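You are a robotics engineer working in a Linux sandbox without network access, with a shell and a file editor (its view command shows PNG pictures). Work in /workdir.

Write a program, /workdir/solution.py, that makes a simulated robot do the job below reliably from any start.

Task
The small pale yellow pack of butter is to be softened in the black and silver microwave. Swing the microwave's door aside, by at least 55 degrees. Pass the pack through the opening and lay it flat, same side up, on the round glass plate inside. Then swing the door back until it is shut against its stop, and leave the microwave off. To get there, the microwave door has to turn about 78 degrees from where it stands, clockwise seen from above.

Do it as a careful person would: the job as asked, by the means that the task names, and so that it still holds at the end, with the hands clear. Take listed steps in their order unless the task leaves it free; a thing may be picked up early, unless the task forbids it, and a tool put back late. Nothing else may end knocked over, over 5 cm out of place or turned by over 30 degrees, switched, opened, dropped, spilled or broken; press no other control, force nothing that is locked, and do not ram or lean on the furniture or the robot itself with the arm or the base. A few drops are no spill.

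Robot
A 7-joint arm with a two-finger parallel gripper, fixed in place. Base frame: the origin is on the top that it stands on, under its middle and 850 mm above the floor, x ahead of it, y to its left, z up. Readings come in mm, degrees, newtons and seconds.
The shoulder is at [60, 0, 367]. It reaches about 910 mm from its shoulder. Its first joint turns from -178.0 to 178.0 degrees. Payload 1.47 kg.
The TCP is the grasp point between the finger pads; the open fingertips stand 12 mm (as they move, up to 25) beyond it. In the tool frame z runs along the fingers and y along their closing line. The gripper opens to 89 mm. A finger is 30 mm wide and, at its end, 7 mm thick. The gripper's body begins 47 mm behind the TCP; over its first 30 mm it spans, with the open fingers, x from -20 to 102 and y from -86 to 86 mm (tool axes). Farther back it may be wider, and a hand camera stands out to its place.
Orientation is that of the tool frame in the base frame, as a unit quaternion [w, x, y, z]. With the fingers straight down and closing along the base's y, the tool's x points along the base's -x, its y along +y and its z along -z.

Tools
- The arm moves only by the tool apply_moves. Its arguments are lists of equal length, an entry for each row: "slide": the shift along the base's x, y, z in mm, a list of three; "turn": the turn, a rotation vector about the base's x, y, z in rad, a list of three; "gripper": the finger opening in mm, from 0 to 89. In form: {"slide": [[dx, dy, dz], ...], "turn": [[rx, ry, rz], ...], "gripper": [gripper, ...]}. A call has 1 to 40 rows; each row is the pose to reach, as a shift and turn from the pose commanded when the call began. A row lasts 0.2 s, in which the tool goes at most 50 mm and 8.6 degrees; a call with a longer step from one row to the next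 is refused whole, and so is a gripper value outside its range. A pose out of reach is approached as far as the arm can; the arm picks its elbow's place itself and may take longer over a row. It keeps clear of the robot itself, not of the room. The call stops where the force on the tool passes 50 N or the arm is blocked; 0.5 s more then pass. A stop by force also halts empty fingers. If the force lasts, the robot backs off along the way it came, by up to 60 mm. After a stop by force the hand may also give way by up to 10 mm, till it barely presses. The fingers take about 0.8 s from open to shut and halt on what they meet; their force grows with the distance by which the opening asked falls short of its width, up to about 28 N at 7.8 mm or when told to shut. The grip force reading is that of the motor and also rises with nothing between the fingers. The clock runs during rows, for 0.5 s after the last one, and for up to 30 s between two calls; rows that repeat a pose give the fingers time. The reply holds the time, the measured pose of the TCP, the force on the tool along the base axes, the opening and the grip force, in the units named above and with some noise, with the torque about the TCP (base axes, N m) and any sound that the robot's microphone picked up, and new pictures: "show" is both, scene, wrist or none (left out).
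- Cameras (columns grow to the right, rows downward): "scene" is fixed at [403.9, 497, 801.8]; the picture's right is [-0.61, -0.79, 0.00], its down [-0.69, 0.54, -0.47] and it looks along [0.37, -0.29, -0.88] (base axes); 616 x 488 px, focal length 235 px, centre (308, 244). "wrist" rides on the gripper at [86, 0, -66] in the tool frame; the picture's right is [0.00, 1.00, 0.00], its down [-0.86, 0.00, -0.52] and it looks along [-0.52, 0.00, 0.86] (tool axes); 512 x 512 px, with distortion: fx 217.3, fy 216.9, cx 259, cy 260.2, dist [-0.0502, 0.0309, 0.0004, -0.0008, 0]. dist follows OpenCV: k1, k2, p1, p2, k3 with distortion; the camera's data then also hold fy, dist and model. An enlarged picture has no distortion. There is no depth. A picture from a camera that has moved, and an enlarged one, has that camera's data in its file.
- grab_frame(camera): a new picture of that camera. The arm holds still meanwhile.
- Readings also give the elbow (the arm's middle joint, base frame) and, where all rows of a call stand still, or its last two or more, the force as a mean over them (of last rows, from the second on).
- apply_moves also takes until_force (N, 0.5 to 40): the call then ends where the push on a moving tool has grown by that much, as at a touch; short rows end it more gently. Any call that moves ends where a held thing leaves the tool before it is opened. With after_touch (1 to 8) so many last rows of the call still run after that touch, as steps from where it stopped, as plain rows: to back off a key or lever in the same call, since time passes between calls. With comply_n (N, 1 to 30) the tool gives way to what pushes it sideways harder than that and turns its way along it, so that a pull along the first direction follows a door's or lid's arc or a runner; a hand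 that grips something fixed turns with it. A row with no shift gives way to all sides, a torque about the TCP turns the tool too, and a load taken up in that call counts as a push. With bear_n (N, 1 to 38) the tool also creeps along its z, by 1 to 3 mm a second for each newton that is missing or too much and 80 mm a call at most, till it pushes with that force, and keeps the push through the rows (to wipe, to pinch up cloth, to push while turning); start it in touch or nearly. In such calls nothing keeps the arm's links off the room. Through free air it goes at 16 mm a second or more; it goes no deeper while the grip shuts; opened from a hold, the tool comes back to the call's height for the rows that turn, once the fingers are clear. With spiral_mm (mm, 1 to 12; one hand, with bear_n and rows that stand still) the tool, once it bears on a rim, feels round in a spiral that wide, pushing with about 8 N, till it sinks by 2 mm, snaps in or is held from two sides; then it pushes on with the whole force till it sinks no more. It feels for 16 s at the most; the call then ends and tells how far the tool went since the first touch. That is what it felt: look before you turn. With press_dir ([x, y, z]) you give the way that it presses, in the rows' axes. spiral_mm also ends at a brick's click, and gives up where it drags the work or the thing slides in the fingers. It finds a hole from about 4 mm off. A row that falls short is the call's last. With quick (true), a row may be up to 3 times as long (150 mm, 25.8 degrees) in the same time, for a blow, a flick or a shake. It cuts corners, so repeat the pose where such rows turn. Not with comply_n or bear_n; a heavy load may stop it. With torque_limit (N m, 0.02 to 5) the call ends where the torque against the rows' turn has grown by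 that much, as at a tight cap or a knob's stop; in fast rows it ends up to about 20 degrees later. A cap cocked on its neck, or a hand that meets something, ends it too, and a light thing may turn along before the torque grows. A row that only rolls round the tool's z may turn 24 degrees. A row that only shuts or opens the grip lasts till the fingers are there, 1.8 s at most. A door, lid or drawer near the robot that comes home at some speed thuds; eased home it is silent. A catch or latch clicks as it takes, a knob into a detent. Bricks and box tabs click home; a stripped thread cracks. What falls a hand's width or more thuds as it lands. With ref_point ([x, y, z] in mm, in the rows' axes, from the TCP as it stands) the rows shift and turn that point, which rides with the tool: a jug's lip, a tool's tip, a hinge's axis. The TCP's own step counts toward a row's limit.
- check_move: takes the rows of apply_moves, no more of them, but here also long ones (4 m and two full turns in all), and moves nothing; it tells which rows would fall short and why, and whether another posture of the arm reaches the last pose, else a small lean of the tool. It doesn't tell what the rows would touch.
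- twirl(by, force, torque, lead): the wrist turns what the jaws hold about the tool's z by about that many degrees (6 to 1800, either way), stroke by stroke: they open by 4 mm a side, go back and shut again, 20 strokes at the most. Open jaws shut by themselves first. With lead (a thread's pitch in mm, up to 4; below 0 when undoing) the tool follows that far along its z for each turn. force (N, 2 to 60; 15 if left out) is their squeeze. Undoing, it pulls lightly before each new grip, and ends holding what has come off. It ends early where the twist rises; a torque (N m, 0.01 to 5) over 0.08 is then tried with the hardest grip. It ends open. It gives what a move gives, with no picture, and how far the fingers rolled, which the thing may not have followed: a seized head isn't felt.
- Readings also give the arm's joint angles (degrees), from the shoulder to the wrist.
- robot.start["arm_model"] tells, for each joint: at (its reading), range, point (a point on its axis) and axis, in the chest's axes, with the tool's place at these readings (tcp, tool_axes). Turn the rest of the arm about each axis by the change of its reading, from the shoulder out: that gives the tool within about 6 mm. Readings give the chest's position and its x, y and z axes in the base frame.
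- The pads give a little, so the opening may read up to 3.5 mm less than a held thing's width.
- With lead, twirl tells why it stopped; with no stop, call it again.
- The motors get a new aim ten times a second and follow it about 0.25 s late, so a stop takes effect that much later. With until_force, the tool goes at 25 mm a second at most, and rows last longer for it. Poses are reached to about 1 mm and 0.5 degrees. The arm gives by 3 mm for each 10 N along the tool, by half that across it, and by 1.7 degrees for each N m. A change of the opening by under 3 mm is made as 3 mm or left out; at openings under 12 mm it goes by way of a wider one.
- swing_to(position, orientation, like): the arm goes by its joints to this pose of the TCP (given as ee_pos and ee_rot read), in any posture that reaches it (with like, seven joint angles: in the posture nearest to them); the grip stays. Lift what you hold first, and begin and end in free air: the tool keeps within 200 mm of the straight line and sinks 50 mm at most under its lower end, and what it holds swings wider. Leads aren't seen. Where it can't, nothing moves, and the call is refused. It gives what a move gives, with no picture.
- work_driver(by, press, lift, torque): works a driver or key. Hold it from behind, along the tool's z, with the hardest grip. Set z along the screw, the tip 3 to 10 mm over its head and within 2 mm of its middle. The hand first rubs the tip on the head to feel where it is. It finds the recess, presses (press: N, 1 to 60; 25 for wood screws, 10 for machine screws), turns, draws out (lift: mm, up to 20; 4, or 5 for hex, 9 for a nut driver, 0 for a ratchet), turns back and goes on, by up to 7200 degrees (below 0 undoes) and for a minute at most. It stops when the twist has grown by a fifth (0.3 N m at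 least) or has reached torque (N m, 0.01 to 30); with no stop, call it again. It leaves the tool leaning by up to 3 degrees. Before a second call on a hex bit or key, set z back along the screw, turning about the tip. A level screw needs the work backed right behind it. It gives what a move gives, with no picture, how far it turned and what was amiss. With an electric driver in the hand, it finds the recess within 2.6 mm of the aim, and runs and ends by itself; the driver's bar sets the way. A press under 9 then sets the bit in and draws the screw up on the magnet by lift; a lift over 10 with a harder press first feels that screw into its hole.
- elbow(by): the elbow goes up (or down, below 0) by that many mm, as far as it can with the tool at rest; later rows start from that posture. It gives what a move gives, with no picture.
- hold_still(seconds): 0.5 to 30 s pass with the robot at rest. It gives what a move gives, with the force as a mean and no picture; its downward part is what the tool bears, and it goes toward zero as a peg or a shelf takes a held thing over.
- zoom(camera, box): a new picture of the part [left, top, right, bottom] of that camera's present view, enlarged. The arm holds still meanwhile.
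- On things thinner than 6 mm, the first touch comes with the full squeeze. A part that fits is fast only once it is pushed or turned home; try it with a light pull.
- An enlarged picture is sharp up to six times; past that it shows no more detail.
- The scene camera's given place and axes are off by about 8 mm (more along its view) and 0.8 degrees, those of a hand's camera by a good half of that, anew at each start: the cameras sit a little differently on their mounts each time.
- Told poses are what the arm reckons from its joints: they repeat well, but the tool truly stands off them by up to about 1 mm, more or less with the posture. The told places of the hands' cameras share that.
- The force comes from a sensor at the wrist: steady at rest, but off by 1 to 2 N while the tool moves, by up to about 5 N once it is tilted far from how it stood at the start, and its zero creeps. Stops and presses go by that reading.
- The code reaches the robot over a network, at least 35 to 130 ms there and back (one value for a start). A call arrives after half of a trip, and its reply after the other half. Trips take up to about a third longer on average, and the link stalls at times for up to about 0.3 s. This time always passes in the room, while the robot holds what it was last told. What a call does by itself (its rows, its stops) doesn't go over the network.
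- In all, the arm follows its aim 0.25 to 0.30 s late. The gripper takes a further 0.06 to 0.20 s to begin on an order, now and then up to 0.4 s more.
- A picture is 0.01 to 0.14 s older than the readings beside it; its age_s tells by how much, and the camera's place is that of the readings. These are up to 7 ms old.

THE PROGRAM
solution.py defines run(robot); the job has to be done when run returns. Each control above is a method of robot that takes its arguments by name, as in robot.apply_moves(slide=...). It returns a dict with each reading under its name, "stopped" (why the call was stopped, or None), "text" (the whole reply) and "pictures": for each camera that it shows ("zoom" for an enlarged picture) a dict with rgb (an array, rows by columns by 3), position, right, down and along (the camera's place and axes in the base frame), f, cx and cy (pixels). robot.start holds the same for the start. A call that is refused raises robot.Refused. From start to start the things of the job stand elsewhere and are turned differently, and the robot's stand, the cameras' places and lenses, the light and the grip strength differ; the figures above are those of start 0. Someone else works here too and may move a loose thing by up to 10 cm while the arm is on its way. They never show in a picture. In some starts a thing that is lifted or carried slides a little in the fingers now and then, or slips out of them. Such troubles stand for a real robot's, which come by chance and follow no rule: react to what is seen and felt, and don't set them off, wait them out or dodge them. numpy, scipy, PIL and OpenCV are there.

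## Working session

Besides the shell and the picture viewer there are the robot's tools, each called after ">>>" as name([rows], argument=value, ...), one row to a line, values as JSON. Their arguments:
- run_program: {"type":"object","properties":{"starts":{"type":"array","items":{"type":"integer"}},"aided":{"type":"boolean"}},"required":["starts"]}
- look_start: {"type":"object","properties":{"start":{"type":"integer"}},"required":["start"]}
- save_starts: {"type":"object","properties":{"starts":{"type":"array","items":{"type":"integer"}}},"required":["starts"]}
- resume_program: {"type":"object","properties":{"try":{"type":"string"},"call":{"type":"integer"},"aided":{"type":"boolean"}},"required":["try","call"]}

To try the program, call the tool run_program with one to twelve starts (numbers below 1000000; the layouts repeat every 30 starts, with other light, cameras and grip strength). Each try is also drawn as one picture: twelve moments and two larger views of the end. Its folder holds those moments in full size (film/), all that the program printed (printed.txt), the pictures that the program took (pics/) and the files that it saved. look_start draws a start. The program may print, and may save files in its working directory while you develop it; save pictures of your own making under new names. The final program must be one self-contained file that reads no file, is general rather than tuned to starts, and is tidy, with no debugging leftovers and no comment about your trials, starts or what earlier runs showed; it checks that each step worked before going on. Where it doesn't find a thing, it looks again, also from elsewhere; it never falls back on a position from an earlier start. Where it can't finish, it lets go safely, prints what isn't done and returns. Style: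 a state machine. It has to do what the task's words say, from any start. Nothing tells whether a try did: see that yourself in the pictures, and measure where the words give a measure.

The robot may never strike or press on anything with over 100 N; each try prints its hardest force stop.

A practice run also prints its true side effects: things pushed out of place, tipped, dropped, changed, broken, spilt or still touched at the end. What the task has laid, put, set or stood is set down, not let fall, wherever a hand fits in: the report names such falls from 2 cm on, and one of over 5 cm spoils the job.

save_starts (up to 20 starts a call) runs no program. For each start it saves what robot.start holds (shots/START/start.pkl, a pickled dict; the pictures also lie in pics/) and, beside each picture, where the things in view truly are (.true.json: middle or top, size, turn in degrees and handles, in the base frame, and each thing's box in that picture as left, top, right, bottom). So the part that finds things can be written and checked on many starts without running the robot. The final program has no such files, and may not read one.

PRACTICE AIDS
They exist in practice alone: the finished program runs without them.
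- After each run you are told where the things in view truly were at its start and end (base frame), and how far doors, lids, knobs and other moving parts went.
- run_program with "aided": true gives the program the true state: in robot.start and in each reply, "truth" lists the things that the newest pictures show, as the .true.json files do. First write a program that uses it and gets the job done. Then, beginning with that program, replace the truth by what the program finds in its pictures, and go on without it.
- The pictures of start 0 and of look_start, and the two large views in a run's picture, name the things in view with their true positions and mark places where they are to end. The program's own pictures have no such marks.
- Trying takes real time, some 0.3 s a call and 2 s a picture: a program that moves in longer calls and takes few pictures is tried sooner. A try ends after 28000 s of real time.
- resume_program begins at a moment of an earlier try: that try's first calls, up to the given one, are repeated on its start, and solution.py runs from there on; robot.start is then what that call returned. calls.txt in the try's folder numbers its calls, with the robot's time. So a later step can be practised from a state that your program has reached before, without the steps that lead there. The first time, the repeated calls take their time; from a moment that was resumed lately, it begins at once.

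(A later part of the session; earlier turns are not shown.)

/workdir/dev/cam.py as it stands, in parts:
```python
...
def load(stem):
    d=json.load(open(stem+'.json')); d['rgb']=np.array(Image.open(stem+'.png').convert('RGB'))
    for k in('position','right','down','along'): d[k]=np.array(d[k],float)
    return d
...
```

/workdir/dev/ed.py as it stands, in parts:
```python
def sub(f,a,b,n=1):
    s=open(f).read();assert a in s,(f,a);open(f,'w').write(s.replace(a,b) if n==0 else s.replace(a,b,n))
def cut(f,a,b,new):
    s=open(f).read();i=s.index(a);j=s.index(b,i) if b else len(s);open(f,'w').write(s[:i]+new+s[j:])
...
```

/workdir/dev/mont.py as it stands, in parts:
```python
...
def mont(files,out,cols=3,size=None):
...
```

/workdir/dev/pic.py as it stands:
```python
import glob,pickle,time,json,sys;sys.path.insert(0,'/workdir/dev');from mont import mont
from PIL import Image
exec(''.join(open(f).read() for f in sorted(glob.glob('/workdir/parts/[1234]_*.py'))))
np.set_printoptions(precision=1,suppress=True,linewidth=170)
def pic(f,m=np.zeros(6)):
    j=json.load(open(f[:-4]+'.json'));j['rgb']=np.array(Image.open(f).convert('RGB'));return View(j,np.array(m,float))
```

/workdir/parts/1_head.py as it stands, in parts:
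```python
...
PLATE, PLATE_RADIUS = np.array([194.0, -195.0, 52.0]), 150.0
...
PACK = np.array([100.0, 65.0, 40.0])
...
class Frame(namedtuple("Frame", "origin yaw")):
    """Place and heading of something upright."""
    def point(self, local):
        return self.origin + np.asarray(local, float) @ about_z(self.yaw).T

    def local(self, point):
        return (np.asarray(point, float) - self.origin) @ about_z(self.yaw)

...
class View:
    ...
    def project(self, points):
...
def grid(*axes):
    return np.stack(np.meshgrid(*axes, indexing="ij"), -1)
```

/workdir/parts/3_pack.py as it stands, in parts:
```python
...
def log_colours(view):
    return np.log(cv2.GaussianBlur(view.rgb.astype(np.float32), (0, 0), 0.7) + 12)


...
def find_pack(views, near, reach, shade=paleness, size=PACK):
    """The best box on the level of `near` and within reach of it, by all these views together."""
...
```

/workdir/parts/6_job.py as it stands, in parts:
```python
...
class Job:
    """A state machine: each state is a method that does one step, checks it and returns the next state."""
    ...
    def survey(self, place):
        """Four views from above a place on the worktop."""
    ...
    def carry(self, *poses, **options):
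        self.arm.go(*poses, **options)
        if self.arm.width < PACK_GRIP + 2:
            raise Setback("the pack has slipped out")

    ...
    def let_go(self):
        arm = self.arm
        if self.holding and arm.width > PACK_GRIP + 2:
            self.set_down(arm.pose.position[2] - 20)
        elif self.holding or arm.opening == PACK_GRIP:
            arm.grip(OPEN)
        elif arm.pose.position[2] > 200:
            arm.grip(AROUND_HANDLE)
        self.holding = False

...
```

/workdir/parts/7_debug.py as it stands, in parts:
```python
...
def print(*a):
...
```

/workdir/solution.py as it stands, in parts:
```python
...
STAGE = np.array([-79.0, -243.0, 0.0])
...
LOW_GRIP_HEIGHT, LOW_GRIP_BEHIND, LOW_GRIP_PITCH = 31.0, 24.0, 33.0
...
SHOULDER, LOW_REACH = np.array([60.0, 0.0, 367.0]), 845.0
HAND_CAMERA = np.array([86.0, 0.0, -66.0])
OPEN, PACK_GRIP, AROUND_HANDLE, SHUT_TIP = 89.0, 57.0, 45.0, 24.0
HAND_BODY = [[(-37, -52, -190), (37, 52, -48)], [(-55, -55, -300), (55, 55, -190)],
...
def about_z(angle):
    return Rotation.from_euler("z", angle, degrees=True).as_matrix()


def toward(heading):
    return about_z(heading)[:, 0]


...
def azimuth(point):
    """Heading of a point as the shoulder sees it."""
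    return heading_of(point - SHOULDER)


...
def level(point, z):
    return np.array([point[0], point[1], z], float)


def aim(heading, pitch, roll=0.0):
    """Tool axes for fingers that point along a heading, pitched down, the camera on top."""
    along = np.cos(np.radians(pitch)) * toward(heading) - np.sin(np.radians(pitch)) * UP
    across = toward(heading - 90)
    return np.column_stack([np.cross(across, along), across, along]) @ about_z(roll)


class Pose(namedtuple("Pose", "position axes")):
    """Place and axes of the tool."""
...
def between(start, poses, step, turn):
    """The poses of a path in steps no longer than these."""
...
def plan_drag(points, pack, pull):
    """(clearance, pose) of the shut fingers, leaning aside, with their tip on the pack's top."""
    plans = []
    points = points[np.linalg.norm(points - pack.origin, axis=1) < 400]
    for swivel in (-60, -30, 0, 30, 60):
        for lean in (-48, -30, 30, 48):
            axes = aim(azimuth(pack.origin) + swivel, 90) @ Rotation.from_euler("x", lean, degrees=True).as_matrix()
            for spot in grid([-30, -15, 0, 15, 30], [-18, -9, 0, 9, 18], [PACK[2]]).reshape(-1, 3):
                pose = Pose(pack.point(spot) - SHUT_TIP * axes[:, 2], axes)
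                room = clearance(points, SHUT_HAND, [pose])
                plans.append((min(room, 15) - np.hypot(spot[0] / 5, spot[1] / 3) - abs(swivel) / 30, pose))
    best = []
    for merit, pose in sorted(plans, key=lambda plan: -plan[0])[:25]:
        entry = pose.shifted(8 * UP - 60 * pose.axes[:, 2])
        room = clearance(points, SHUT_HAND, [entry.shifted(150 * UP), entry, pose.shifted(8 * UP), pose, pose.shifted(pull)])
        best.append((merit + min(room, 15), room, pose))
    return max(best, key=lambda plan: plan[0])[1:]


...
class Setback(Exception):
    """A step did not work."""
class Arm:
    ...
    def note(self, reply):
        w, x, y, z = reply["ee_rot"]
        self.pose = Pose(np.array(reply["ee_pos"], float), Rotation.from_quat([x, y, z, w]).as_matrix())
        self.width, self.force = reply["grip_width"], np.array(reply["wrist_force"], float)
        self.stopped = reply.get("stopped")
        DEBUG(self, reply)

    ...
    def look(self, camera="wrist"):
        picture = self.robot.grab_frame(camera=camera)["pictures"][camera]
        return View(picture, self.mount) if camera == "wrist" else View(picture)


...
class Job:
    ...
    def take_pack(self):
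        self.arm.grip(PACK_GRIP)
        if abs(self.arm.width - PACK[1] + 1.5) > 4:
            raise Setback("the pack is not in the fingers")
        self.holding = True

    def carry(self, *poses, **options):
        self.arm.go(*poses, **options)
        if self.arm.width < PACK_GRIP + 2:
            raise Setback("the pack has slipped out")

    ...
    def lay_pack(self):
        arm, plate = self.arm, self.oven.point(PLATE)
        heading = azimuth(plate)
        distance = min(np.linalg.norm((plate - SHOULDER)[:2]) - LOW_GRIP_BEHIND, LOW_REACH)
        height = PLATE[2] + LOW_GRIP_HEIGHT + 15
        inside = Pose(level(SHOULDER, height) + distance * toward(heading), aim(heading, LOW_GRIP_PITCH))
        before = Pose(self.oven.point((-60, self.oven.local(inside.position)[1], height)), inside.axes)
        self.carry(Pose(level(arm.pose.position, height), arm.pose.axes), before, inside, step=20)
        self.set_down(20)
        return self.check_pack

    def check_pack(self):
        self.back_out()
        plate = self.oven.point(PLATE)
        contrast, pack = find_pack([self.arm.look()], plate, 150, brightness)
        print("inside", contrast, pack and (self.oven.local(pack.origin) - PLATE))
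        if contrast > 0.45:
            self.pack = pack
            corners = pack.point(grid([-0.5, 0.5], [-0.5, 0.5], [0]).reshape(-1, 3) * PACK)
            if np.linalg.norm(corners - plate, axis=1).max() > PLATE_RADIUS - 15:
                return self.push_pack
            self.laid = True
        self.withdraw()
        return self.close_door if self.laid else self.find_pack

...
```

View /workdir/view/m.png

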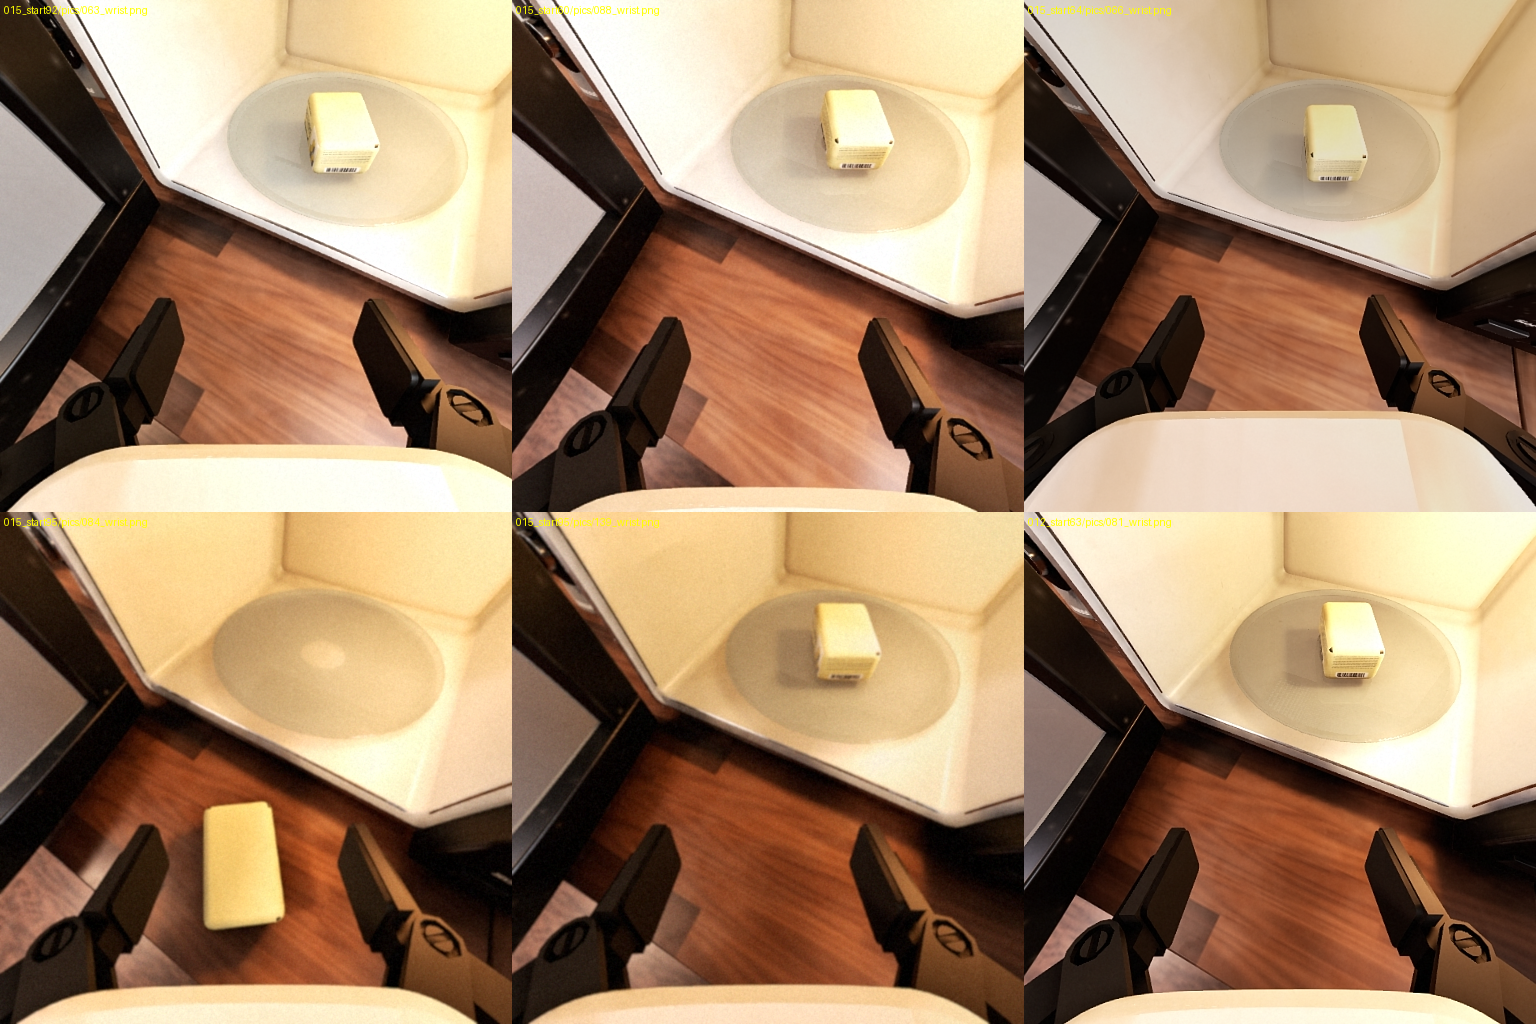

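```bash
cd /workdir && cat > dev/t_plate.py <<'E'
exec(open('/workdir/dev/pic.py').read())
import re
def plate_views(pattern):
    for d in sorted(glob.glob(pattern)):
        try: log=open(d+'/log.txt').read()
        except: continue
        m=re.search(r'oven \((\S+) (\S+) (\S+)\) \[(.*)\]',log)
        if not m: continue
        oven=Frame(np.array([float(m[1]),float(m[2]),0]),float(m[3]));mount=np.array(m[4].split(),float)
        for f in sorted(glob.glob(d+'/pics/*_wrist.png')):
            j=json.load(open(f[:-4]+'.json'))
            p=oven.local(j['position'])
            if abs(p[2]-238)<12 and abs(p[0]+92)<25 and -0.93<j['along'][2]<-0.85:
                yield f,oven,pic(f,mount)
def mk(a,b):
    def shade(v):
        r,g,bl=cv2.split(log_colours(v)); return a*g+b*(g-bl)
    return shade
if __name__=='__main__':
  for f,oven,v in plate_views('runs/01[1-9]*'):
    out=[]
    for a,b in ((5,0),(0,5),(5,5),(8,8),(4,10)):
        c,p=find_pack([v],oven.point(PLATE),150,mk(a,b))
        out.append('%.2f(%4.0f %4.0f)'%(c,*((oven.local(p.origin)-PLATE)[:2] if p else (0,0))))
    print(f[5:-10],*out)
E
python3 dev/t_plate.py
```

```text
011_start81/pics/081 0.69( -57  -22) 0.39(-130  -56) 0.35( -65 -100) 0.40(-116  -64) 0.49(-122  -63)
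012_start63/pics/081 0.52(  -9   -6) 0.36(-101  -36) 0.39(-139  -34) 0.40(-141  -28) 0.46(-149  -21)
012_start81/pics/084 0.84( -47  -19) 0.33(-122  -65) 0.77( -49  -18) 0.85( -49  -18) 0.36( -77  -95)
015_start60/pics/059 0.39(-132 -116) 0.21(  57   89) 0.37(-150  -98) 0.42(-149  -99) 0.36(-147  -98)
015_start60/pics/088 0.58( -10   -5) 0.29( -36   49) 0.46( -12    6) 0.46( -12    3) 0.47( -13    7)
015_start64/pics/066 0.60( -44  -17) 0.28( -37   -6) 0.78( -43  -14) 0.82( -43  -15) 0.69( -46  -13)
015_start90/pics/059 0.41(-155  -99) 0.19(-123  120) 0.37(-155  -99) 0.44(-155  -99) 0.34(-134  114)
015_start90/pics/095 0.68( -11   -9) 0.36( -43  -12) 0.71( -18  -10) 0.74( -18  -11) 0.64( -11   -6)
015_start91/pics/062 0.62(  -9   -5) 0.49( -12    4) 0.78( -10   -4) 0.82(  -9   -4) 0.77( -10   -4)
015_start92/pics/063 0.40( -38   -8) 0.32(-118  -23) 0.32( -34   11) 0.38(-151 -112) 0.39( -25   10)
015_start95/pics/084 0.42(-151  -98) 0.17(-118  119) 0.29(-128  131) 0.33(-116  144) 0.36(-117  144)
015_start95/pics/111 0.34(-147 -115) 0.20(-120  124) 0.33(-124  131) 0.42(-132 -113) 0.42(-133  118)
015_start95/pics/139 0.77(  -7   -3) 0.35(  16   -8) 0.68(  -7   -1) 0.70(  -7   -2) 0.51(  -9    5)
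015_start96/pics/093 0.36(-150  -97) 0.17( 107  -21) 0.34(-133 -130) 0.37(-133 -130) 0.33(-132 -137)
015_start96/pics/122 0.72( -10   -2) 0.31(  -4   26) 0.80( -10   -2) 0.82( -10   -2) 0.60( -11    5)
```

```bash
cd /workdir && cat > /tmp/o.py <<'E'
exec(open('/workdir/dev/t_plate.py').read().split("if __name__")[0])
ims=[]
for f,oven,v in plate_views('runs/01[1-9]*'):
    T={'015_start92/pics/063':(815,399,28),'015_start60/pics/088':(836,391,27),'015_start91/pics/062':(838,392,27)}.get(f[5:-10])
    if not T: continue
    pack=Frame(np.array([T[0],T[1],52.]),T[2])
    c=v.project(pack.point(grid([-.5,.5],[-.5,.5],[0,1]).reshape(-1,3)*PACK))
    x0,y0=(c.mean(0)-60).astype(int)
    r,g,b=cv2.split(log_colours(v))
    for im in (v.rgb,np.dstack([np.clip((g-b)*400+30,0,255)]*3).astype(np.uint8),np.dstack([np.clip((g-5.6)*500+255,0,255)]*3).astype(np.uint8)):
        z=cv2.resize(im[y0:y0+120,x0:x0+120],None,fx=3,fy=3,interpolation=cv2.INTER_NEAREST)
        for p in c: cv2.circle(z,tuple(((p-[x0,y0]+.5)*3).astype(int).tolist()),2,(255,0,0),-1)
        ims.append(z)
mont(ims,'view/m.png',3)
E
python3 /tmp/o.py
```

```text
(no output)
```

View /workdir/view/m.png

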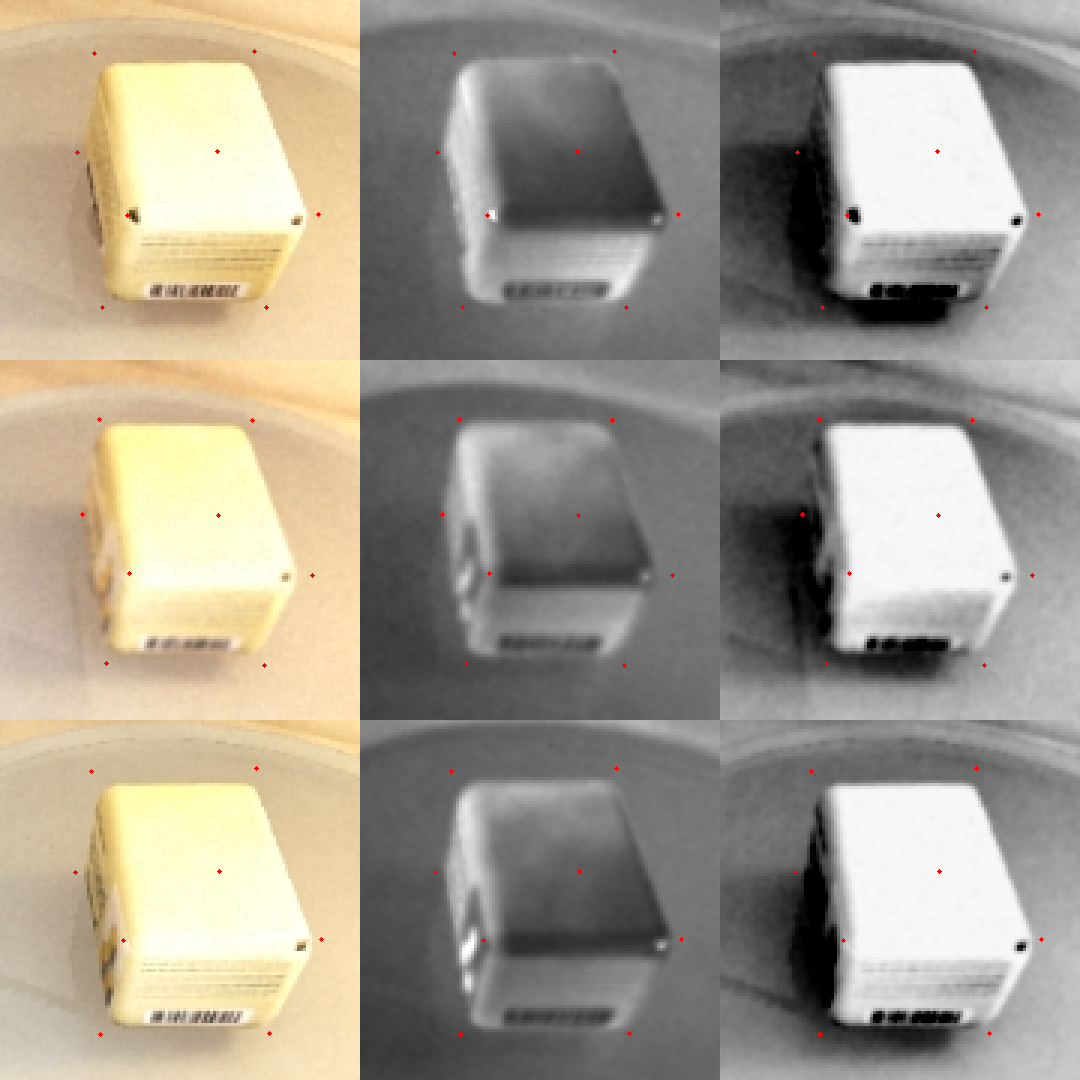

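```bash
cd /workdir && cat > /tmp/o.py <<'E'
exec(open('/workdir/dev/t_plate.py').read().split("if __name__")[0])
for f,oven,v in plate_views('runs/01[1-9]*'):
    out=[]
    for a,b,s in ((5,0,[5,5,1]),(5,0,[8,8,1]),(8,0,[8,8,2]),(8,2,[8,8,2]),(8,0,[10,10,2])):
        c,p=find_pack([v],oven.point(PLATE),100,mk(a,b),PACK-s)
        out.append('%.2f(%4.0f %4.0f)'%(c,*((oven.local(p.origin)-PLATE)[:2] if p else (0,0))))
    print(f[5:-10],*out)
E
python3 /tmp/o.py
```

```text
011_start81/pics/081 0.71( -48  -19) 0.62( -49  -21) 0.64( -49  -21) 0.63( -48  -16) 0.61( -45  -21)
012_start63/pics/081 0.73( -10   -8) 0.76(  -2   -4) 0.78(   0   -4) 0.77(   1   -4) 0.79(   0   -4)
012_start81/pics/084 0.77( -42  -19) 0.76( -42  -18) 0.78( -42  -18) 0.75( -39  -17) 0.74( -43  -19)
015_start60/pics/059 0.34(  41  -98) 0.27(  43 -102) 0.43(  45  -99) 0.43(  28 -117) 0.42(  48   56)
015_start60/pics/088 0.71(  -5   -1) 0.76(  -5   -1) 0.79(  -4   -1) 0.78(  -4   -1) 0.77(  -3   -2)
015_start64/pics/066 0.84( -44  -17) 0.82( -45  -18) 0.80( -38  -17) 0.81( -39  -16) 0.77( -39  -17)
015_start90/pics/059 0.37(  19 -119) 0.38(  21 -119) 0.48(  23 -119) 0.46(  23 -120) 0.47(  44   51)
015_start90/pics/095 0.85( -12  -11) 0.78(  -5   -6) 0.80(  -3   -5) 0.80(  -3   -5) 0.81(  -3   -6)
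015_start91/pics/062 0.71(  -3   -3) 0.71(  -3   -3) 0.73(   0   -2) 0.74(   1   -1) 0.71(   1   -2)
015_start92/pics/063 0.74( -34   -3) 0.71( -28    0) 0.76( -27    0) 0.78( -26    2) 0.67( -34   -3)
015_start95/pics/084 0.25(  46 -109) 0.26(  49 -111) 0.34(  52 -112) 0.30(  52 -116) 0.36(  52 -112)
015_start95/pics/111 0.27(  46 -109) 0.23(  32 -111) 0.33(  51 -111) 0.40(  34 -117) 0.45(  53   54)
015_start95/pics/139 0.75(  -0   -1) 0.79(   1    1) 0.81(   2    1) 0.82(   3    2) 0.81(   2    1)
015_start96/pics/093 0.38(  49   55) 0.36(  49  -92) 0.43(  50  -97) 0.43(  54   59) 0.44(  51 -103)
015_start96/pics/122 0.72(  -4   -3) 0.73(  -4   -1) 0.77(  -5   -4) 0.76(  -5   -4) 0.74(  -1    0)
```

```bash
cd /workdir && cat dev/t_pack.py; cat dev/ed.py
```

```text
import glob,pickle,time,json
exec(''.join(open(f).read() for f in sorted(glob.glob('/workdir/parts/[123]_*.py'))))
np.set_printoptions(precision=1,suppress=True,linewidth=170)
def rep(v,near,reach,b):
    t=time.time();s,F=find_pack(v,near,reach);t=time.time()-t
    c=np.array(b['centre'])
    other=max([x[0] for x in find_pack.all if x[1] is None or np.linalg.norm(x[1].origin[:2]-c[:2])>50])
    if F is None: return 'NONE'
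    e=F.origin[:2]-c[:2]
    return '%.2f/%.2f (%.0f %.0f %.0f)'%(s,other,*e,wrap(F.yaw-b['yaw'],180))
o=[]
for s in range(30):
    S=pickle.load(open(f'/workdir/shots/{s}/start.pkl','rb'))
    T=[t for f in glob.glob(f'/workdir/shots/{s}/pics/*.true.json') for t in (lambda j:j if isinstance(j,list) else j.get('things',[]))(json.load(open(f)))]
    b=[t for t in T if t['name']=='butter pack'][0]
    o.append(f"{s}: "+rep([View(S['pictures']['scene'])],level(SHOULDER,0),750,b))
for k in range(0,30,5): print(' | '.join(o[k:k+5]))
for f in sorted(glob.glob('/workdir/runs/010_*/data.pkl'))+sorted(glob.glob('/workdir/runs/007_*/data.pkl')):
    d=pickle.load(open(f,'rb'));T=Frame(d['H'],d['yaw']);V=d['views']
    m=fit_oven([V[n] for n in('search','in','out','near') if n in V],T);m=m[1] if m else np.zeros(6)
    b=d['b'] if 'b' in d else [t for t in V['b0']['truth'] if t['name']=='butter pack'][0]
    W=[View(V['b%d'%k],m) for k in range(4)];c=level(W[0].position,0);t=time.time();a=rep(W,c,380,b);print(f[-11:-9],a,'%.1fs'%(time.time()-t),'||',' | '.join(rep([w],c,380,b) for w in W))
def sub(f,a,b,n=1):
    s=open(f).read();assert a in s,(f,a);open(f,'w').write(s.replace(a,b) if n==0 else s.replace(a,b,n))
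def cut(f,a,b,new):
    s=open(f).read();i=s.index(a);j=s.index(b,i) if b else len(s);open(f,'w').write(s[:i]+new+s[j:])
H,O,P,R,A,J=['/workdir/parts/'+n+'.py' for n in('1_head','2_oven','3_pack','4_room','5_arm','6_job')]
```

```bash
cd /workdir && sed 's/s,F=find_pack(v,near,reach)/s,F=find_pack(v,near,reach,paleness,PACK-eval(sys.argv[1]))/; s/^import glob/import sys,glob/; s/,.||.,. | ..join(rep(\[w\],c,380,b) for w in W))/,end=" | ")/' dev/t_pack.py > /tmp/tp.py && (python3 /tmp/tp.py "[0,0,0]" > /tmp/a.txt & python3 /tmp/tp.py "[3,3,1]" > /tmp/b.txt & python3 /tmp/tp.py "[5,5,1]" > /tmp/c.txt; wait); for f in a b c; do python3 - $f <<'E'
import re,sys,numpy as np
t=open(f'/tmp/{sys.argv[1]}.txt').read().split('\n')
for name,part in (('scene',' '.join(t[:6])),('wrist',' '.join(t[6:]))):
    a=np.array([list(map(float,m)) for m in re.findall(r'([\d.]+)/([\d.]+) \((\S+) (\S+) (\S+)\)',part)])
    ok=np.hypot(a[:,2],a[:,3])<40
    print(sys.argv[1],name,ok.sum(),len(a),'true',np.percentile(a[ok,0],[0,10,50]).round(2),'other',np.percentile(a[ok,1],[50,90,100]).round(2),'wrong',a[~ok,0],'err',np.abs(a[ok,2:]).max(0))
E
done
```

```text
a scene 29 30 true [0.57 0.68 0.82] other [0.46 0.55 0.63] wrong [0.68] err [27. 32.  4.]
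a wrist 16 16 true [0.75 0.79 0.95] other [0.31 0.39 0.41] wrong [] err [1. 2. 1.]
b scene 29 30 true [0.57 0.71 0.82] other [0.46 0.57 0.6 ] wrong [0.64] err [28. 34.  3.]
b wrist 16 16 true [0.64 0.7  0.85] other [0.29 0.37 0.42] wrong [] err [3. 1. 1.]
c scene 28 30 true [0.56 0.69 0.8 ] other [0.46 0.6  0.63] wrong [0.57 0.62] err [28. 34.  2.]
c wrist 16 16 true [0.55 0.58 0.68] other [0.28 0.36 0.4 ] wrong [] err [4. 4. 2.]
```

```bash
cd /workdir && python3 - <<'E'
exec(open('dev/ed.py').read())
sub(R,'''.as_matrix()
            for spot in grid([-30''','''.as_matrix()
            if axes[:, 2] @ pull > 0:
                continue
            for spot in grid([-30''')
sub(R,'the shut fingers, leaning aside, with their tip on the pack\'s top.','the shut fingers with their tip on the pack\'s top, the wrist leading the way out.')
cut(J,'        arm, plate = self.arm, self.oven.point(PLATE)\n        heading = azimuth(plate)\n','        before =','''        """The hand goes in a little askew, which keeps the wrist off the edge of the control panel."""
        arm, place = self.arm, self.oven.point(PLATE + [-5, 10, 0])
        axes = aim(azimuth(place) - 6, LOW_GRIP_PITCH)
        distance = min(np.linalg.norm((place - SHOULDER)[:2]) - LOW_GRIP_BEHIND, LOW_REACH)
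        height = PLATE[2] + LOW_GRIP_HEIGHT + 15
        inside = Pose(level(SHOULDER, height) + distance * toward(azimuth(place)), axes)
''')
sub(J,'''        self.carry(Pose(level(arm.pose.position, height), arm.pose.axes), before, inside, step=20)
''','''        self.carry(Pose(level(arm.pose.position, height), arm.pose.axes), step=20)
        arm.look()
        self.carry(before, inside, step=20)
''')
sub(J,'find_pack([self.arm.look()], plate, 150, brightness)','find_pack([self.arm.look()], plate, 130, brightness, PACK - [5, 5, 1])')
sub(J,'if contrast > 0.45:','if contrast > 0.55:')
sub(H,'89.0, 57.0, 45.0','89.0, 50.0, 45.0')
sub(J,'PACK_GRIP + 2','59',0)
sub(J,'if abs(self.arm.width - PACK[1] + 1.5) > 4:','if abs(self.arm.width - PACK[1] + 2) > 4:')
E
cat parts/*.py > solution.py; python3 -c "import solution"
```

```text
(no output)
```

>>> run_program(starts=[90,92,93,95])

```text
start 90: the program ran to its end; ended at 415 s after 235 calls; force stops 0; side effects: none; picture: runs/016_start90/film.png
truly, at the start (base frame, mm): microwave door middle [668.0, 406.0, 151.0], turned to 0.0 degrees (shut 0.0, open 100.0); butter pack middle [478.0, 23.0, 20.0], turned 0.0 degrees; microwave time dial middle [643.0, 162.0, 157.0], turned to -0.0 degrees (shut 0.0, open 330.0); sandwich press plate middle [320.0, -233.0, 93.0], turned to -0.0 degrees (shut 0.0, open 100.0); sandwich press switch middle [210.0, -119.0, 28.0], turned to -7.0 degrees (shut -7.0, open 7.0); microwave start button middle [652.0, 140.0, 49.0], slid to -0.0 (shut 0.0, open 2.0); sandwich press middle [320.0, -256.0, 34.0], turned 180.0 degrees
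truly, at the end (base frame, mm): microwave door middle [668.0, 406.0, 151.0], turned to 0.0 degrees (shut 0.0, open 100.0); butter pack middle [837.0, 399.0, 72.0], turned 22.0 degrees; microwave time dial middle [643.0, 162.0, 157.0], turned to -0.0 degrees (shut 0.0, open 330.0); microwave stop button middle [652.0, 184.0, 49.0], slid to -0.0 (shut 0.0, open 2.0); microwave start button middle [652.0, 140.0, 49.0], slid to -0.0 (shut 0.0, open 2.0)
truly, parts that move: microwave door turns from 0 (shut) to 100 (open) degrees: 0 at the start, 0 to 78.1 on the way, 0 at the end; microwave time dial turns from 0 (shut) to 330 (open) degrees: -0 at the start, -0 to -0 on the way, -0 at the end; sandwich press plate turns from 0 (shut) to 100 (open) degrees: -0 at the start, -0 to -0 on the way, -0 at the end; sandwich press switch turns from -7 (shut) to 7 (open) degrees: -7 at the start, -7 to -7 on the way, -7 at the end; microwave start button slides from 0 (shut) to 2 (open) mm: -0 at the start, -0 to -0 on the way, -0 at the end; microwave stop button slides from 0 (shut) to 2 (open) mm: -0 at the start, -0 to -0 on the way, -0 at the end; microwave turntable turns from 0 (shut) to 90 (open) degrees: 0 at the start, 0 to 0 on the way, -0 at the end; odds unit top drawer slides from 0 (shut) to 410 (open) mm: 0 at the start, 0 to 0 on the way, 0 at the end
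oven (654 592 -0) [ 3.   0.4  0.1  0.1 -0.   0.2]
pack 0.97 (477 23 -0)
room 18.00
lay_pack: the pack has slipped out
inside 0.40 [-155.3 -105.8    0. ]
pack 0.94 (577 348 32)
room 17.00
pack 0.91 (540 422 28)
room 17.31
lay_pack: stopped in row 4: the held thing left the tool; the commanded pose is now the measured one
inside 0.30 [ 107.8 -101.8    0. ]
pack 0.95 (564 339 31)
room 29.00
lay_pack: stopped in row 8: the held thing left the tool; the commanded pose is now the measured one
inside 0.30 [-141.3  -83.2    0. ]
pack 0.91 (615 395 201)
room 0.00
drag room 31.53 [-41.4 -45.7   0. ]
pack 0.92 (580 357 21)
room 8.94
lay_pack: stopped in row 3: the held thing left the tool; the commanded pose is now the measured one
inside 0.29 [  38.7 -106.7    0. ]
pack 0.92 (586 363 21)
room 0.00
drag room 40.00 [-11.6 -13.1   0. ]
pack 0.93 (583 359 201)
room 7.14
drag room 16.41 [-8.7 -8.9  0. ]
pack 0.92 (580 355 21)
room 7.99
drag room 19.50 [-6.1 -5.5  0. ]
pack 0.93 (579 354 21)
room 8.72
inside 0.83 [-12.5  -1.8   0. ]
gap 0.00 2.00

start 92: the program ran to its end; ended at 128 s after 64 calls; force stops 0; side effects: none; picture: runs/016_start92/film.png
truly, at the start (base frame, mm): microwave door middle [668.0, 406.0, 151.0], turned to 0.0 degrees (shut 0.0, open 100.0); butter pack middle [453.0, 12.0, 20.0], turned -165.0 degrees; sandwich press plate middle [320.0, -233.0, 93.0], turned to -0.0 degrees (shut 0.0, open 100.0); microwave time dial middle [643.0, 162.0, 157.0], turned to -0.0 degrees (shut 0.0, open 330.0); sandwich press middle [320.0, -256.0, 34.0], turned -180.0 degrees; rice cooker heat dial middle [737.0, -137.0, 52.0], turned to 210.0 degrees (shut 210.0, open 0.0); rice cooker lid middle [829.0, -229.0, 215.0], turned -135.0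 degrees
truly, at the end (base frame, mm): microwave door middle [668.0, 406.0, 151.0], turned to -0.0 degrees (shut 0.0, open 100.0); butter pack middle [832.0, 402.0, 72.0], turned -158.0 degrees; microwave time dial middle [643.0, 162.0, 157.0], turned to -0.0 degrees (shut 0.0, open 330.0); microwave stop button middle [652.0, 184.0, 49.0], slid to -0.0 (shut 0.0, open 2.0); microwave start button middle [652.0, 140.0, 49.0], slid to -0.0 (shut 0.0, open 2.0)
truly, parts that move: microwave door turns from 0 (shut) to 100 (open) degrees: 0 at the start, 0 to 78 on the way, -0 at the end; sandwich press plate turns from 0 (shut) to 100 (open) degrees: -0 at the start, -0 to -0 on the way, -0 at the end; microwave time dial turns from 0 (shut) to 330 (open) degrees: -0 at the start, -0 to -0 on the way, -0 at the end; rice cooker heat dial turns from 210 (shut) to 0 (open) degrees: 210 at the start, 210 to 210 on the way, 210 at the end; microwave stop button slides from 0 (shut) to 2 (open) mm: -0 at the start, -0 to -0 on the way, -0 at the end; microwave start button slides from 0 (shut) to 2 (open) mm: -0 at the start, -0 to -0 on the way, -0 at the end; microwave turntable turns from 0 (shut) to 90 (open) degrees: 0 at the start, -0.3 to 0 on the way, -0.3 at the end; odds unit top drawer slides from 0 (shut) to 410 (open) mm: 0 at the start, 0 to 0 on the way, 0 at the end
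oven (655 592 -0) [-5.1  3.   3.4 -0.1 -0.1 -0.2]
pack 0.86 (453 12 15)
room 18.00
inside 0.79 [-16.    0.7  -0. ]
gap 0.00 2.00

start 93: the program ran to its end; ended at 160 s after 78 calls; force stops 0; side effects: none; picture: runs/016_start93/film.png
truly, at the start (base frame, mm): microwave door middle [760.0, -185.0, 151.0], turned to 0.0 degrees (shut 0.0, open 100.0); butter pack middle [298.0, -459.0, 20.0], turned 48.0 degrees; sandwich press plate middle [62.0, -391.0, 93.0], turned to -0.0 degrees (shut 0.0, open 100.0); sandwich press middle [45.0, -407.0, 34.0], turned 135.0 degrees; sage pot middle [-120.0, -247.0, 98.0], turned 135.0 degrees; sandwich press plug middle [28.0, -707.0, 170.0], turned 135.0 degrees; microwave time dial middle [569.0, -340.0, 157.0], turned to -0.0 degrees (shut 0.0, open 330.0); sandwich press cord middle [18.0, -630.0, 32.0]; rice cooker heat dial middle [424.0, -618.0, 52.0], turned to 210.0 degrees (shut 210.0, open 0.0)
truly, at the end (base frame, mm): microwave door middle [760.0, -185.0, 151.0], turned to 0.0 degrees (shut 0.0, open 100.0); microwave time dial middle [569.0, -340.0, 157.0], turned to -0.0 degrees (shut 0.0, open 330.0); microwave stop button middle [591.0, -331.0, 49.0], slid to -0.0 (shut 0.0, open 2.0); microwave start button middle [559.0, -362.0, 49.0], slid to -0.0 (shut 0.0, open 2.0)
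truly, parts that move: microwave door turns from 0 (shut) to 100 (open) degrees: 0 at the start, 0 to 78.3 on the way, 0 at the end; sandwich press plate turns from 0 (shut) to 100 (open) degrees: -0 at the start, -0 to -0 on the way, -0 at the end; microwave time dial turns from 0 (shut) to 330 (open) degrees: -0 at the start, -0 to -0 on the way, -0 at the end; rice cooker heat dial turns from 210 (shut) to 0 (open) degrees: 210 at the start, 210 to 210 on the way, 210 at the end; microwave stop button slides from 0 (shut) to 2 (open) mm: -0 at the start, -0 to -0 on the way, -0 at the end; microwave start button slides from 0 (shut) to 2 (open) mm: -0 at the start, -0 to -0 on the way, -0 at the end; microwave turntable turns from 0 (shut) to 90 (open) degrees: 0 at the start, 0 to 0.1 on the way, 0.1 at the end; sandwich press switch turns from -7 (shut) to 7 (open) degrees: -7 at the start, -7 to -7 on the way, -7 at the end
oven (884 -43 -45) [-2.6  1.4 -6.5 -0.  -0.1 -0.2]
pack 0.97 (299 -458 48)
room 3.30
drag room 25.98 [ 91.3 113.4   0. ]
pack 0.98 (378 -360 48)
room 18.00
inside 0.83 [-15.   -0.1   0. ]
gap 0.50 2.00

start 95: the program ran to its end; ended at 128 s after 64 calls; force stops 0; side effects: none; picture: runs/016_start95/film.png
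truly, at the start (base frame, mm): microwave door middle [668.0, 406.0, 151.0], turned to 0.0 degrees (shut 0.0, open 100.0); butter pack middle [495.0, 50.0, 20.0], turned -143.0 degrees; microwave time dial middle [643.0, 162.0, 157.0], turned to -0.0 degrees (shut 0.0, open 330.0); microwave start button middle [652.0, 140.0, 49.0], slid to -0.0 (shut 0.0, open 2.0); microwave stop button middle [652.0, 184.0, 49.0], slid to -0.0 (shut 0.0, open 2.0); sandwich press plate middle [320.0, -233.0, 93.0], turned to -0.0 degrees (shut 0.0, open 100.0); sandwich press switch middle [210.0, -119.0, 28.0], turned to -7.0 degrees (shut -7.0, open 7.0); rice cooker heat dial middle [737.0, -137.0, 52.0], turned to 210.0 degrees (shut 210.0, open 0.0); sandwich press middle [320.0, -256.0, 34.0], turned -180.0 degrees
truly, at the end (base frame, mm): microwave door middle [668.0, 406.0, 151.0], turned to 0.0 degrees (shut 0.0, open 100.0); butter pack middle [832.0, 403.0, 72.0], turned -158.0 degrees; microwave time dial middle [643.0, 162.0, 157.0], turned to -0.0 degrees (shut 0.0, open 330.0); microwave stop button middle [652.0, 184.0, 49.0], slid to -0.0 (shut 0.0, open 2.0); microwave start button middle [652.0, 140.0, 49.0], slid to -0.0 (shut 0.0, open 2.0)
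truly, parts that move: microwave door turns from 0 (shut) to 100 (open) degrees: 0 at the start, 0 to 77.6 on the way, 0 at the end; microwave time dial turns from 0 (shut) to 330 (open) degrees: -0 at the start, -0 to -0 on the way, -0 at the end; microwave start button slides from 0 (shut) to 2 (open) mm: -0 at the start, -0 to -0 on the way, -0 at the end; microwave stop button slides from 0 (shut) to 2 (open) mm: -0 at the start, -0 to -0 on the way, -0 at the end; sandwich press plate turns from 0 (shut) to 100 (open) degrees: -0 at the start, -0 to -0 on the way, -0 at the end; sandwich press switch turns from -7 (shut) to 7 (open) degrees: -7 at the start, -7 to -7 on the way, -7 at the end; rice cooker heat dial turns from 210 (shut) to 0 (open) degrees: 210 at the start, 210 to 210 on the way, 210 at the end; microwave turntable turns from 0 (shut) to 90 (open) degrees: 0 at the start, 0 to 0 on the way, -0 at the end
oven (651 594 0) [ 2.3 -1.7  3.3  0.3  0.2 -0.2]
pack 0.96 (495 52 217)
room 18.00
inside 0.78 [-6.3  3.7  0. ]
gap 0.00 1.00
```

```bash
cd /workdir && grep -B3 -A4 "== lay_pack" runs/016_start90/log.txt | cut -c1-150; for s in 92 93 95; do grep -B3 -A4 "== lay_pack" runs/016_start$s/log.txt | cut -c1-150; done; ls runs/016_start90/pics | grep wrist.png | tr '\n' ' ' | sed 's/_wrist.png//g'
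```

```text
sight 0.96 (575 349 32)
    79.3 [555.6 336.8  30.4] F [ 0.2 -0.1  0.3] g 88.80 0.00 [ 44  65 -10 118   1 -59  10]  
    80.6 [555.5 336.8  30.8] F [-0.4 -0.2  3.6] g 62.40 26.10 [ 44  65 -10 118   1 -60  10]  
== lay_pack
    82.0 [555.5 336.2  98.9] F [ 0.4 -0.1  0. ] g 57.10 2.20 [ 44  52 -10 127   0 -55  10]  
lay_pack: the pack has slipped out
== recover
    83.2 [555.6 336.6  97.8] F [0.4 0.1 0.1] g 88.80 0.10 [ 44  52 -10 126   0 -55  10]  
--
sight 0.96 (567 343 34)
    148.9 [547.5 329.5  30.2] F [ 0.3 -0.1  0.1] g 88.80 0.00 [ 37  64  -3 120   0 -61   3]  
    150.1 [547.3 329.8  30.7] F [0.  1.1 2.2] g 62.90 25.60 [ 37  64  -3 120   0 -61   3]  
== lay_pack
    151.5 [547.5 329.9  97.9] F [ 0.3 -0.1  0.3] g 49.90 0.00 [ 37  51  -3 129   0 -57   3]  stopped in row 4: the held thing left the tool; the comma
lay_pack: stopped in row 4: the held thing left the tool; the commanded pose is now the measured one
== recover
    152.7 [547.1 329.7  97.7] F [0.3 0.1 0. ] g 88.80 0.10 [ 37  51  -3 129   0 -57   3]  
--
sight 0.96 (564 340 30)
    185.7 [543.  328.5  30.6] F [0.3 0.1 0.1] g 88.80 0.10 [ 41  64  -4 121   6 -61   5]  
    186.9 [543.  328.6  30.2] F [0.5 0.4 0.1] g 62.90 26.10 [ 41  64  -4 121   6 -61   5]  
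== lay_pack
    188.4 [542.6 328.3  97.4] F [ 0.2  0.3 -2.1] g 62.90 25.60 [ 41  51  -4 130   6 -56   4]  
    190.6 [635.1 390.3  98.2] F [ 0.5 -0.1  0. ] g 49.90 0.10 [ 48  60  -7 103  24 -39  -2]  stopped in row 8: the held thing left the tool; the comma
lay_pack: stopped in row 8: the held thing left the tool; the commanded pose is now the measured one
== recover
--
sight 0.94 (578 357 201)
    253.3 [556.3 348.6  30.1] F [0.4 0.  0.2] g 88.80 0.00 [ 55  66 -12 115  22 -53  12]  
    254.8 [556.3 348.9  30.5] F [0.7 0.4 0.2] g 62.40 25.70 [ 55  66 -12 115  22 -53  12]  
== lay_pack
    256.2 [556.  348.3  97.7] F [ 0.5 -0.1 -2.3] g 62.40 25.90 [ 56  53 -13 124  21 -49  10]  
    257.4 [592.3 389.   97.6] F [0.5 0.1 0.1] g 49.90 0.10 [ 57  58 -14 112  24 -41   8]  stopped in row 3: the held thing left the tool; the commande
lay_pack: stopped in row 3: the held thing left the tool; the commanded pose is now the measured one
== recover
--
sight 0.95 (578 355 201)
    370.8 [555.5 346.3  30.5] F [ 0.2  0.4 -0.2] g 88.80 0.10 [ 56  66 -13 116  22 -53  14]  
    372.2 [555.1 346.6  30.9] F [-1.1  1.1  1.9] g 62.90 25.50 [ 56  66 -13 116  22 -53  14]  
== lay_pack
    373.6 [555.  345.8  97.5] F [ 0.4  0.5 -2.6] g 62.90 26.10 [ 57  53 -14 124  22 -49  11]  
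    377.1 [810.5 389.6  98.1] F [ 0.2  0.1 -2.7] g 62.90 25.90 [ 35  84 -15  51  10 -10   9]  
    379.8 [810.4 389.   82.6] F [ 0.4  0.7 -1.4] g 62.90 26.30 [ 35  87 -16  47  10 -10  10]  stopped in row 10: the force on the tool changed by as m
    381.1 [810.8 389.8  82.4] F [ 0.6  0.3 -0.2] g 88.80 0.10 [ 35  88 -16  47  11 -10  10]  
sight 0.91 (575 349 34)
    83.5 [555.4 335.   29.7] F [-1.   1.4  0.1] g 88.80 0.00 [ 41  65  -8 118   0 -59   9]  
    84.7 [555.8 335.3  30.2] F [-0.7  1.9  0.6] g 62.40 28.10 [ 41  65  -8 118   0 -59   9]  
== lay_pack
    86.1 [555.2 334.7  98.2] F [-0.9  1.4 -2.1] g 62.40 28.10 [ 42  52  -8 127  -2 -55   8]  
    89.8 [811.3 389.6  97.5] F [-1.1  1.4 -2.5] g 62.40 27.80 [ 36  85 -15  50  16  -9   4]  
    92.6 [810.4 390.3  82.7] F [-0.2  1.9 -0.3] g 62.40 28.00 [ 36  88 -16  46  16  -9   5]  stopped in row 10: the force on the tool changed by as mu
    93.8 [810.4 390.3  82.6] F [-0.9  1.5  0. ] g 88.80 0.00 [ 36  88 -16  46  16  -9   5]  
sight 0.93 (654 -158 166)
    114.8 [ 631.8 -153.4   30.3] F [ 0.4 -0.3 -0.4] g 88.90 0.10 [-31  67  18 119   1 -61 -19]  
    116.2 [ 631.4 -152.3   30.4] F [0.  1.6 2.4] g 61.60 28.10 [-31  67  17 119   1 -61 -19]  
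== lay_pack
    117.6 [ 631.4 -152.2   98.5] F [ 0.5 -0.4 -2.8] g 61.60 28.00 [-32  53  19 128   4 -57 -18]  
    121.4 [ 852.1 -295.1   97.9] F [ 0.4 -0.9 -2.4] g 61.60 27.80 [-10  86 -13  46  40  -8 -21]  
    124.1 [ 851.5 -295.3   82.5] F [ 0.1 -0.3 -0.2] g 61.60 28.00 [-11  90 -14  42  39  -8 -19]  stopped in row 10: the force on the tool changed by a
    125.3 [ 851.5 -295.3   82.5] F [ 0.6 -0.7  0.2] g 88.90 0.10 [-11  90 -14  42  39  -8 -19]  
sight 0.94 (574 351 34)
    82.2 [552.9 337.2  30.4] F [-0.4 -1.5 -1.1] g 88.40 0.10 [ 34  64   0 118   0 -60   0]  
    83.5 [553.2 337.4  31.1] F [-0.1 -1.5 -1. ] g 59.50 27.30 [ 34  64   0 118   0 -60   0]  
== lay_pack
    85.0 [553.5 337.6  97. ] F [-0.2 -1.3 -3.5] g 59.50 27.10 [ 34  52   0 127   0 -55  -1]  
    88.8 [807.8 393.7  98.4] F [-0.2 -1.4 -3.8] g 59.50 27.00 [ 37  84 -13  50  23 -10  -4]  
    91.5 [808.  393.4  83.1] F [-0.5 -1.4 -2.1] g 59.50 27.30 [ 36  88 -15  46  23  -9  -3]  stopped in row 10: the force on the tool changed by as mu
    92.8 [808.2 393.3  83.1] F [-0.1 -1.6 -0.9] g 88.70 0.10 [ 36  88 -15  46  23  -9  -3]  
000 004 006 008 011 013 030 032 035 037 043 052 059 065 067 070 072 077 082 084 086 089 094 103 110 116 118 120 122 127 129 134 138 144 146 148 150 160 162 164 166 171 173 178 182 187 189 192 194 203 205 207 209 218 220 223 225 234 236 238 240 245 247 251 256 270 
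```

```bash
cd /workdir && python3 - <<'E'
exec(open('dev/ed.py').read())
sub(H,'89.0, 50.0, 45.0','89.0, 57.0, 45.0')
sub(J,'> 59','> PACK_GRIP + 2',0)
sub(J,'< 59','< PACK_GRIP + 2',0)
E
grep -n "PACK_GRIP" parts/6_job.py
cat > dev/drop.py <<'E'


DROPS = {514: 640, 457: 655, 359: 670, 394: 685, 448: 700}
_carry = Job.carry


def carry(self, *poses, **options):
    x = DROPS.pop(round(self.robot.start["ee_pos"][0]), None) if poses[-1].position[2] > 90 and len(poses) == 2 else None
    if x is None:
        return _carry(self, *poses, **options)
    arm = self.arm
    rows = between(arm.pose, poses, 20, 7.5)
    k = next(i for i, r in enumerate(rows) if self.oven.local(r.position)[0] + 654 + 22 >= x)
    rows = rows[:k + 3]
    here = arm.pose
    arm.note(self.robot.apply_moves(slide=[(r.position - here.position).tolist() for r in rows],
        turn=[Rotation.from_matrix(r.axes @ here.axes.T).as_rotvec().tolist() for r in rows],
        gripper=[57.0 if i < k else 75.0 for i in range(len(rows))]))
    print("forced drop", x, self.oven.local(rows[k].position) + [654 + 22, 593, 0])
    arm.opening = 75
    self.holding = False
    raise Setback("forced")


Job.carry = carry
E
cat >> dev/drop.py <<'E'
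Job.find_pack0 = Job.find_pack
def stop(self):
    if not DROPS.get(round(self.robot.start["ee_pos"][0])):
        print(find_pack(self.survey(self.oven.point(STAGE + [30, 30, 0])), self.oven.point(STAGE), 330))
        self.shut = True
        return None
    return self.find_pack0()
Job.find_pack = stop
E
cat parts/*.py dev/drop.py > solution.py; python3 -c "import solution"
```

```text
205:        self.arm.grip(PACK_GRIP)
212:        if self.arm.width < PACK_GRIP + 2:
338:        if self.holding and arm.width > PACK_GRIP + 2:
340:        elif self.holding or arm.opening == PACK_GRIP:
```

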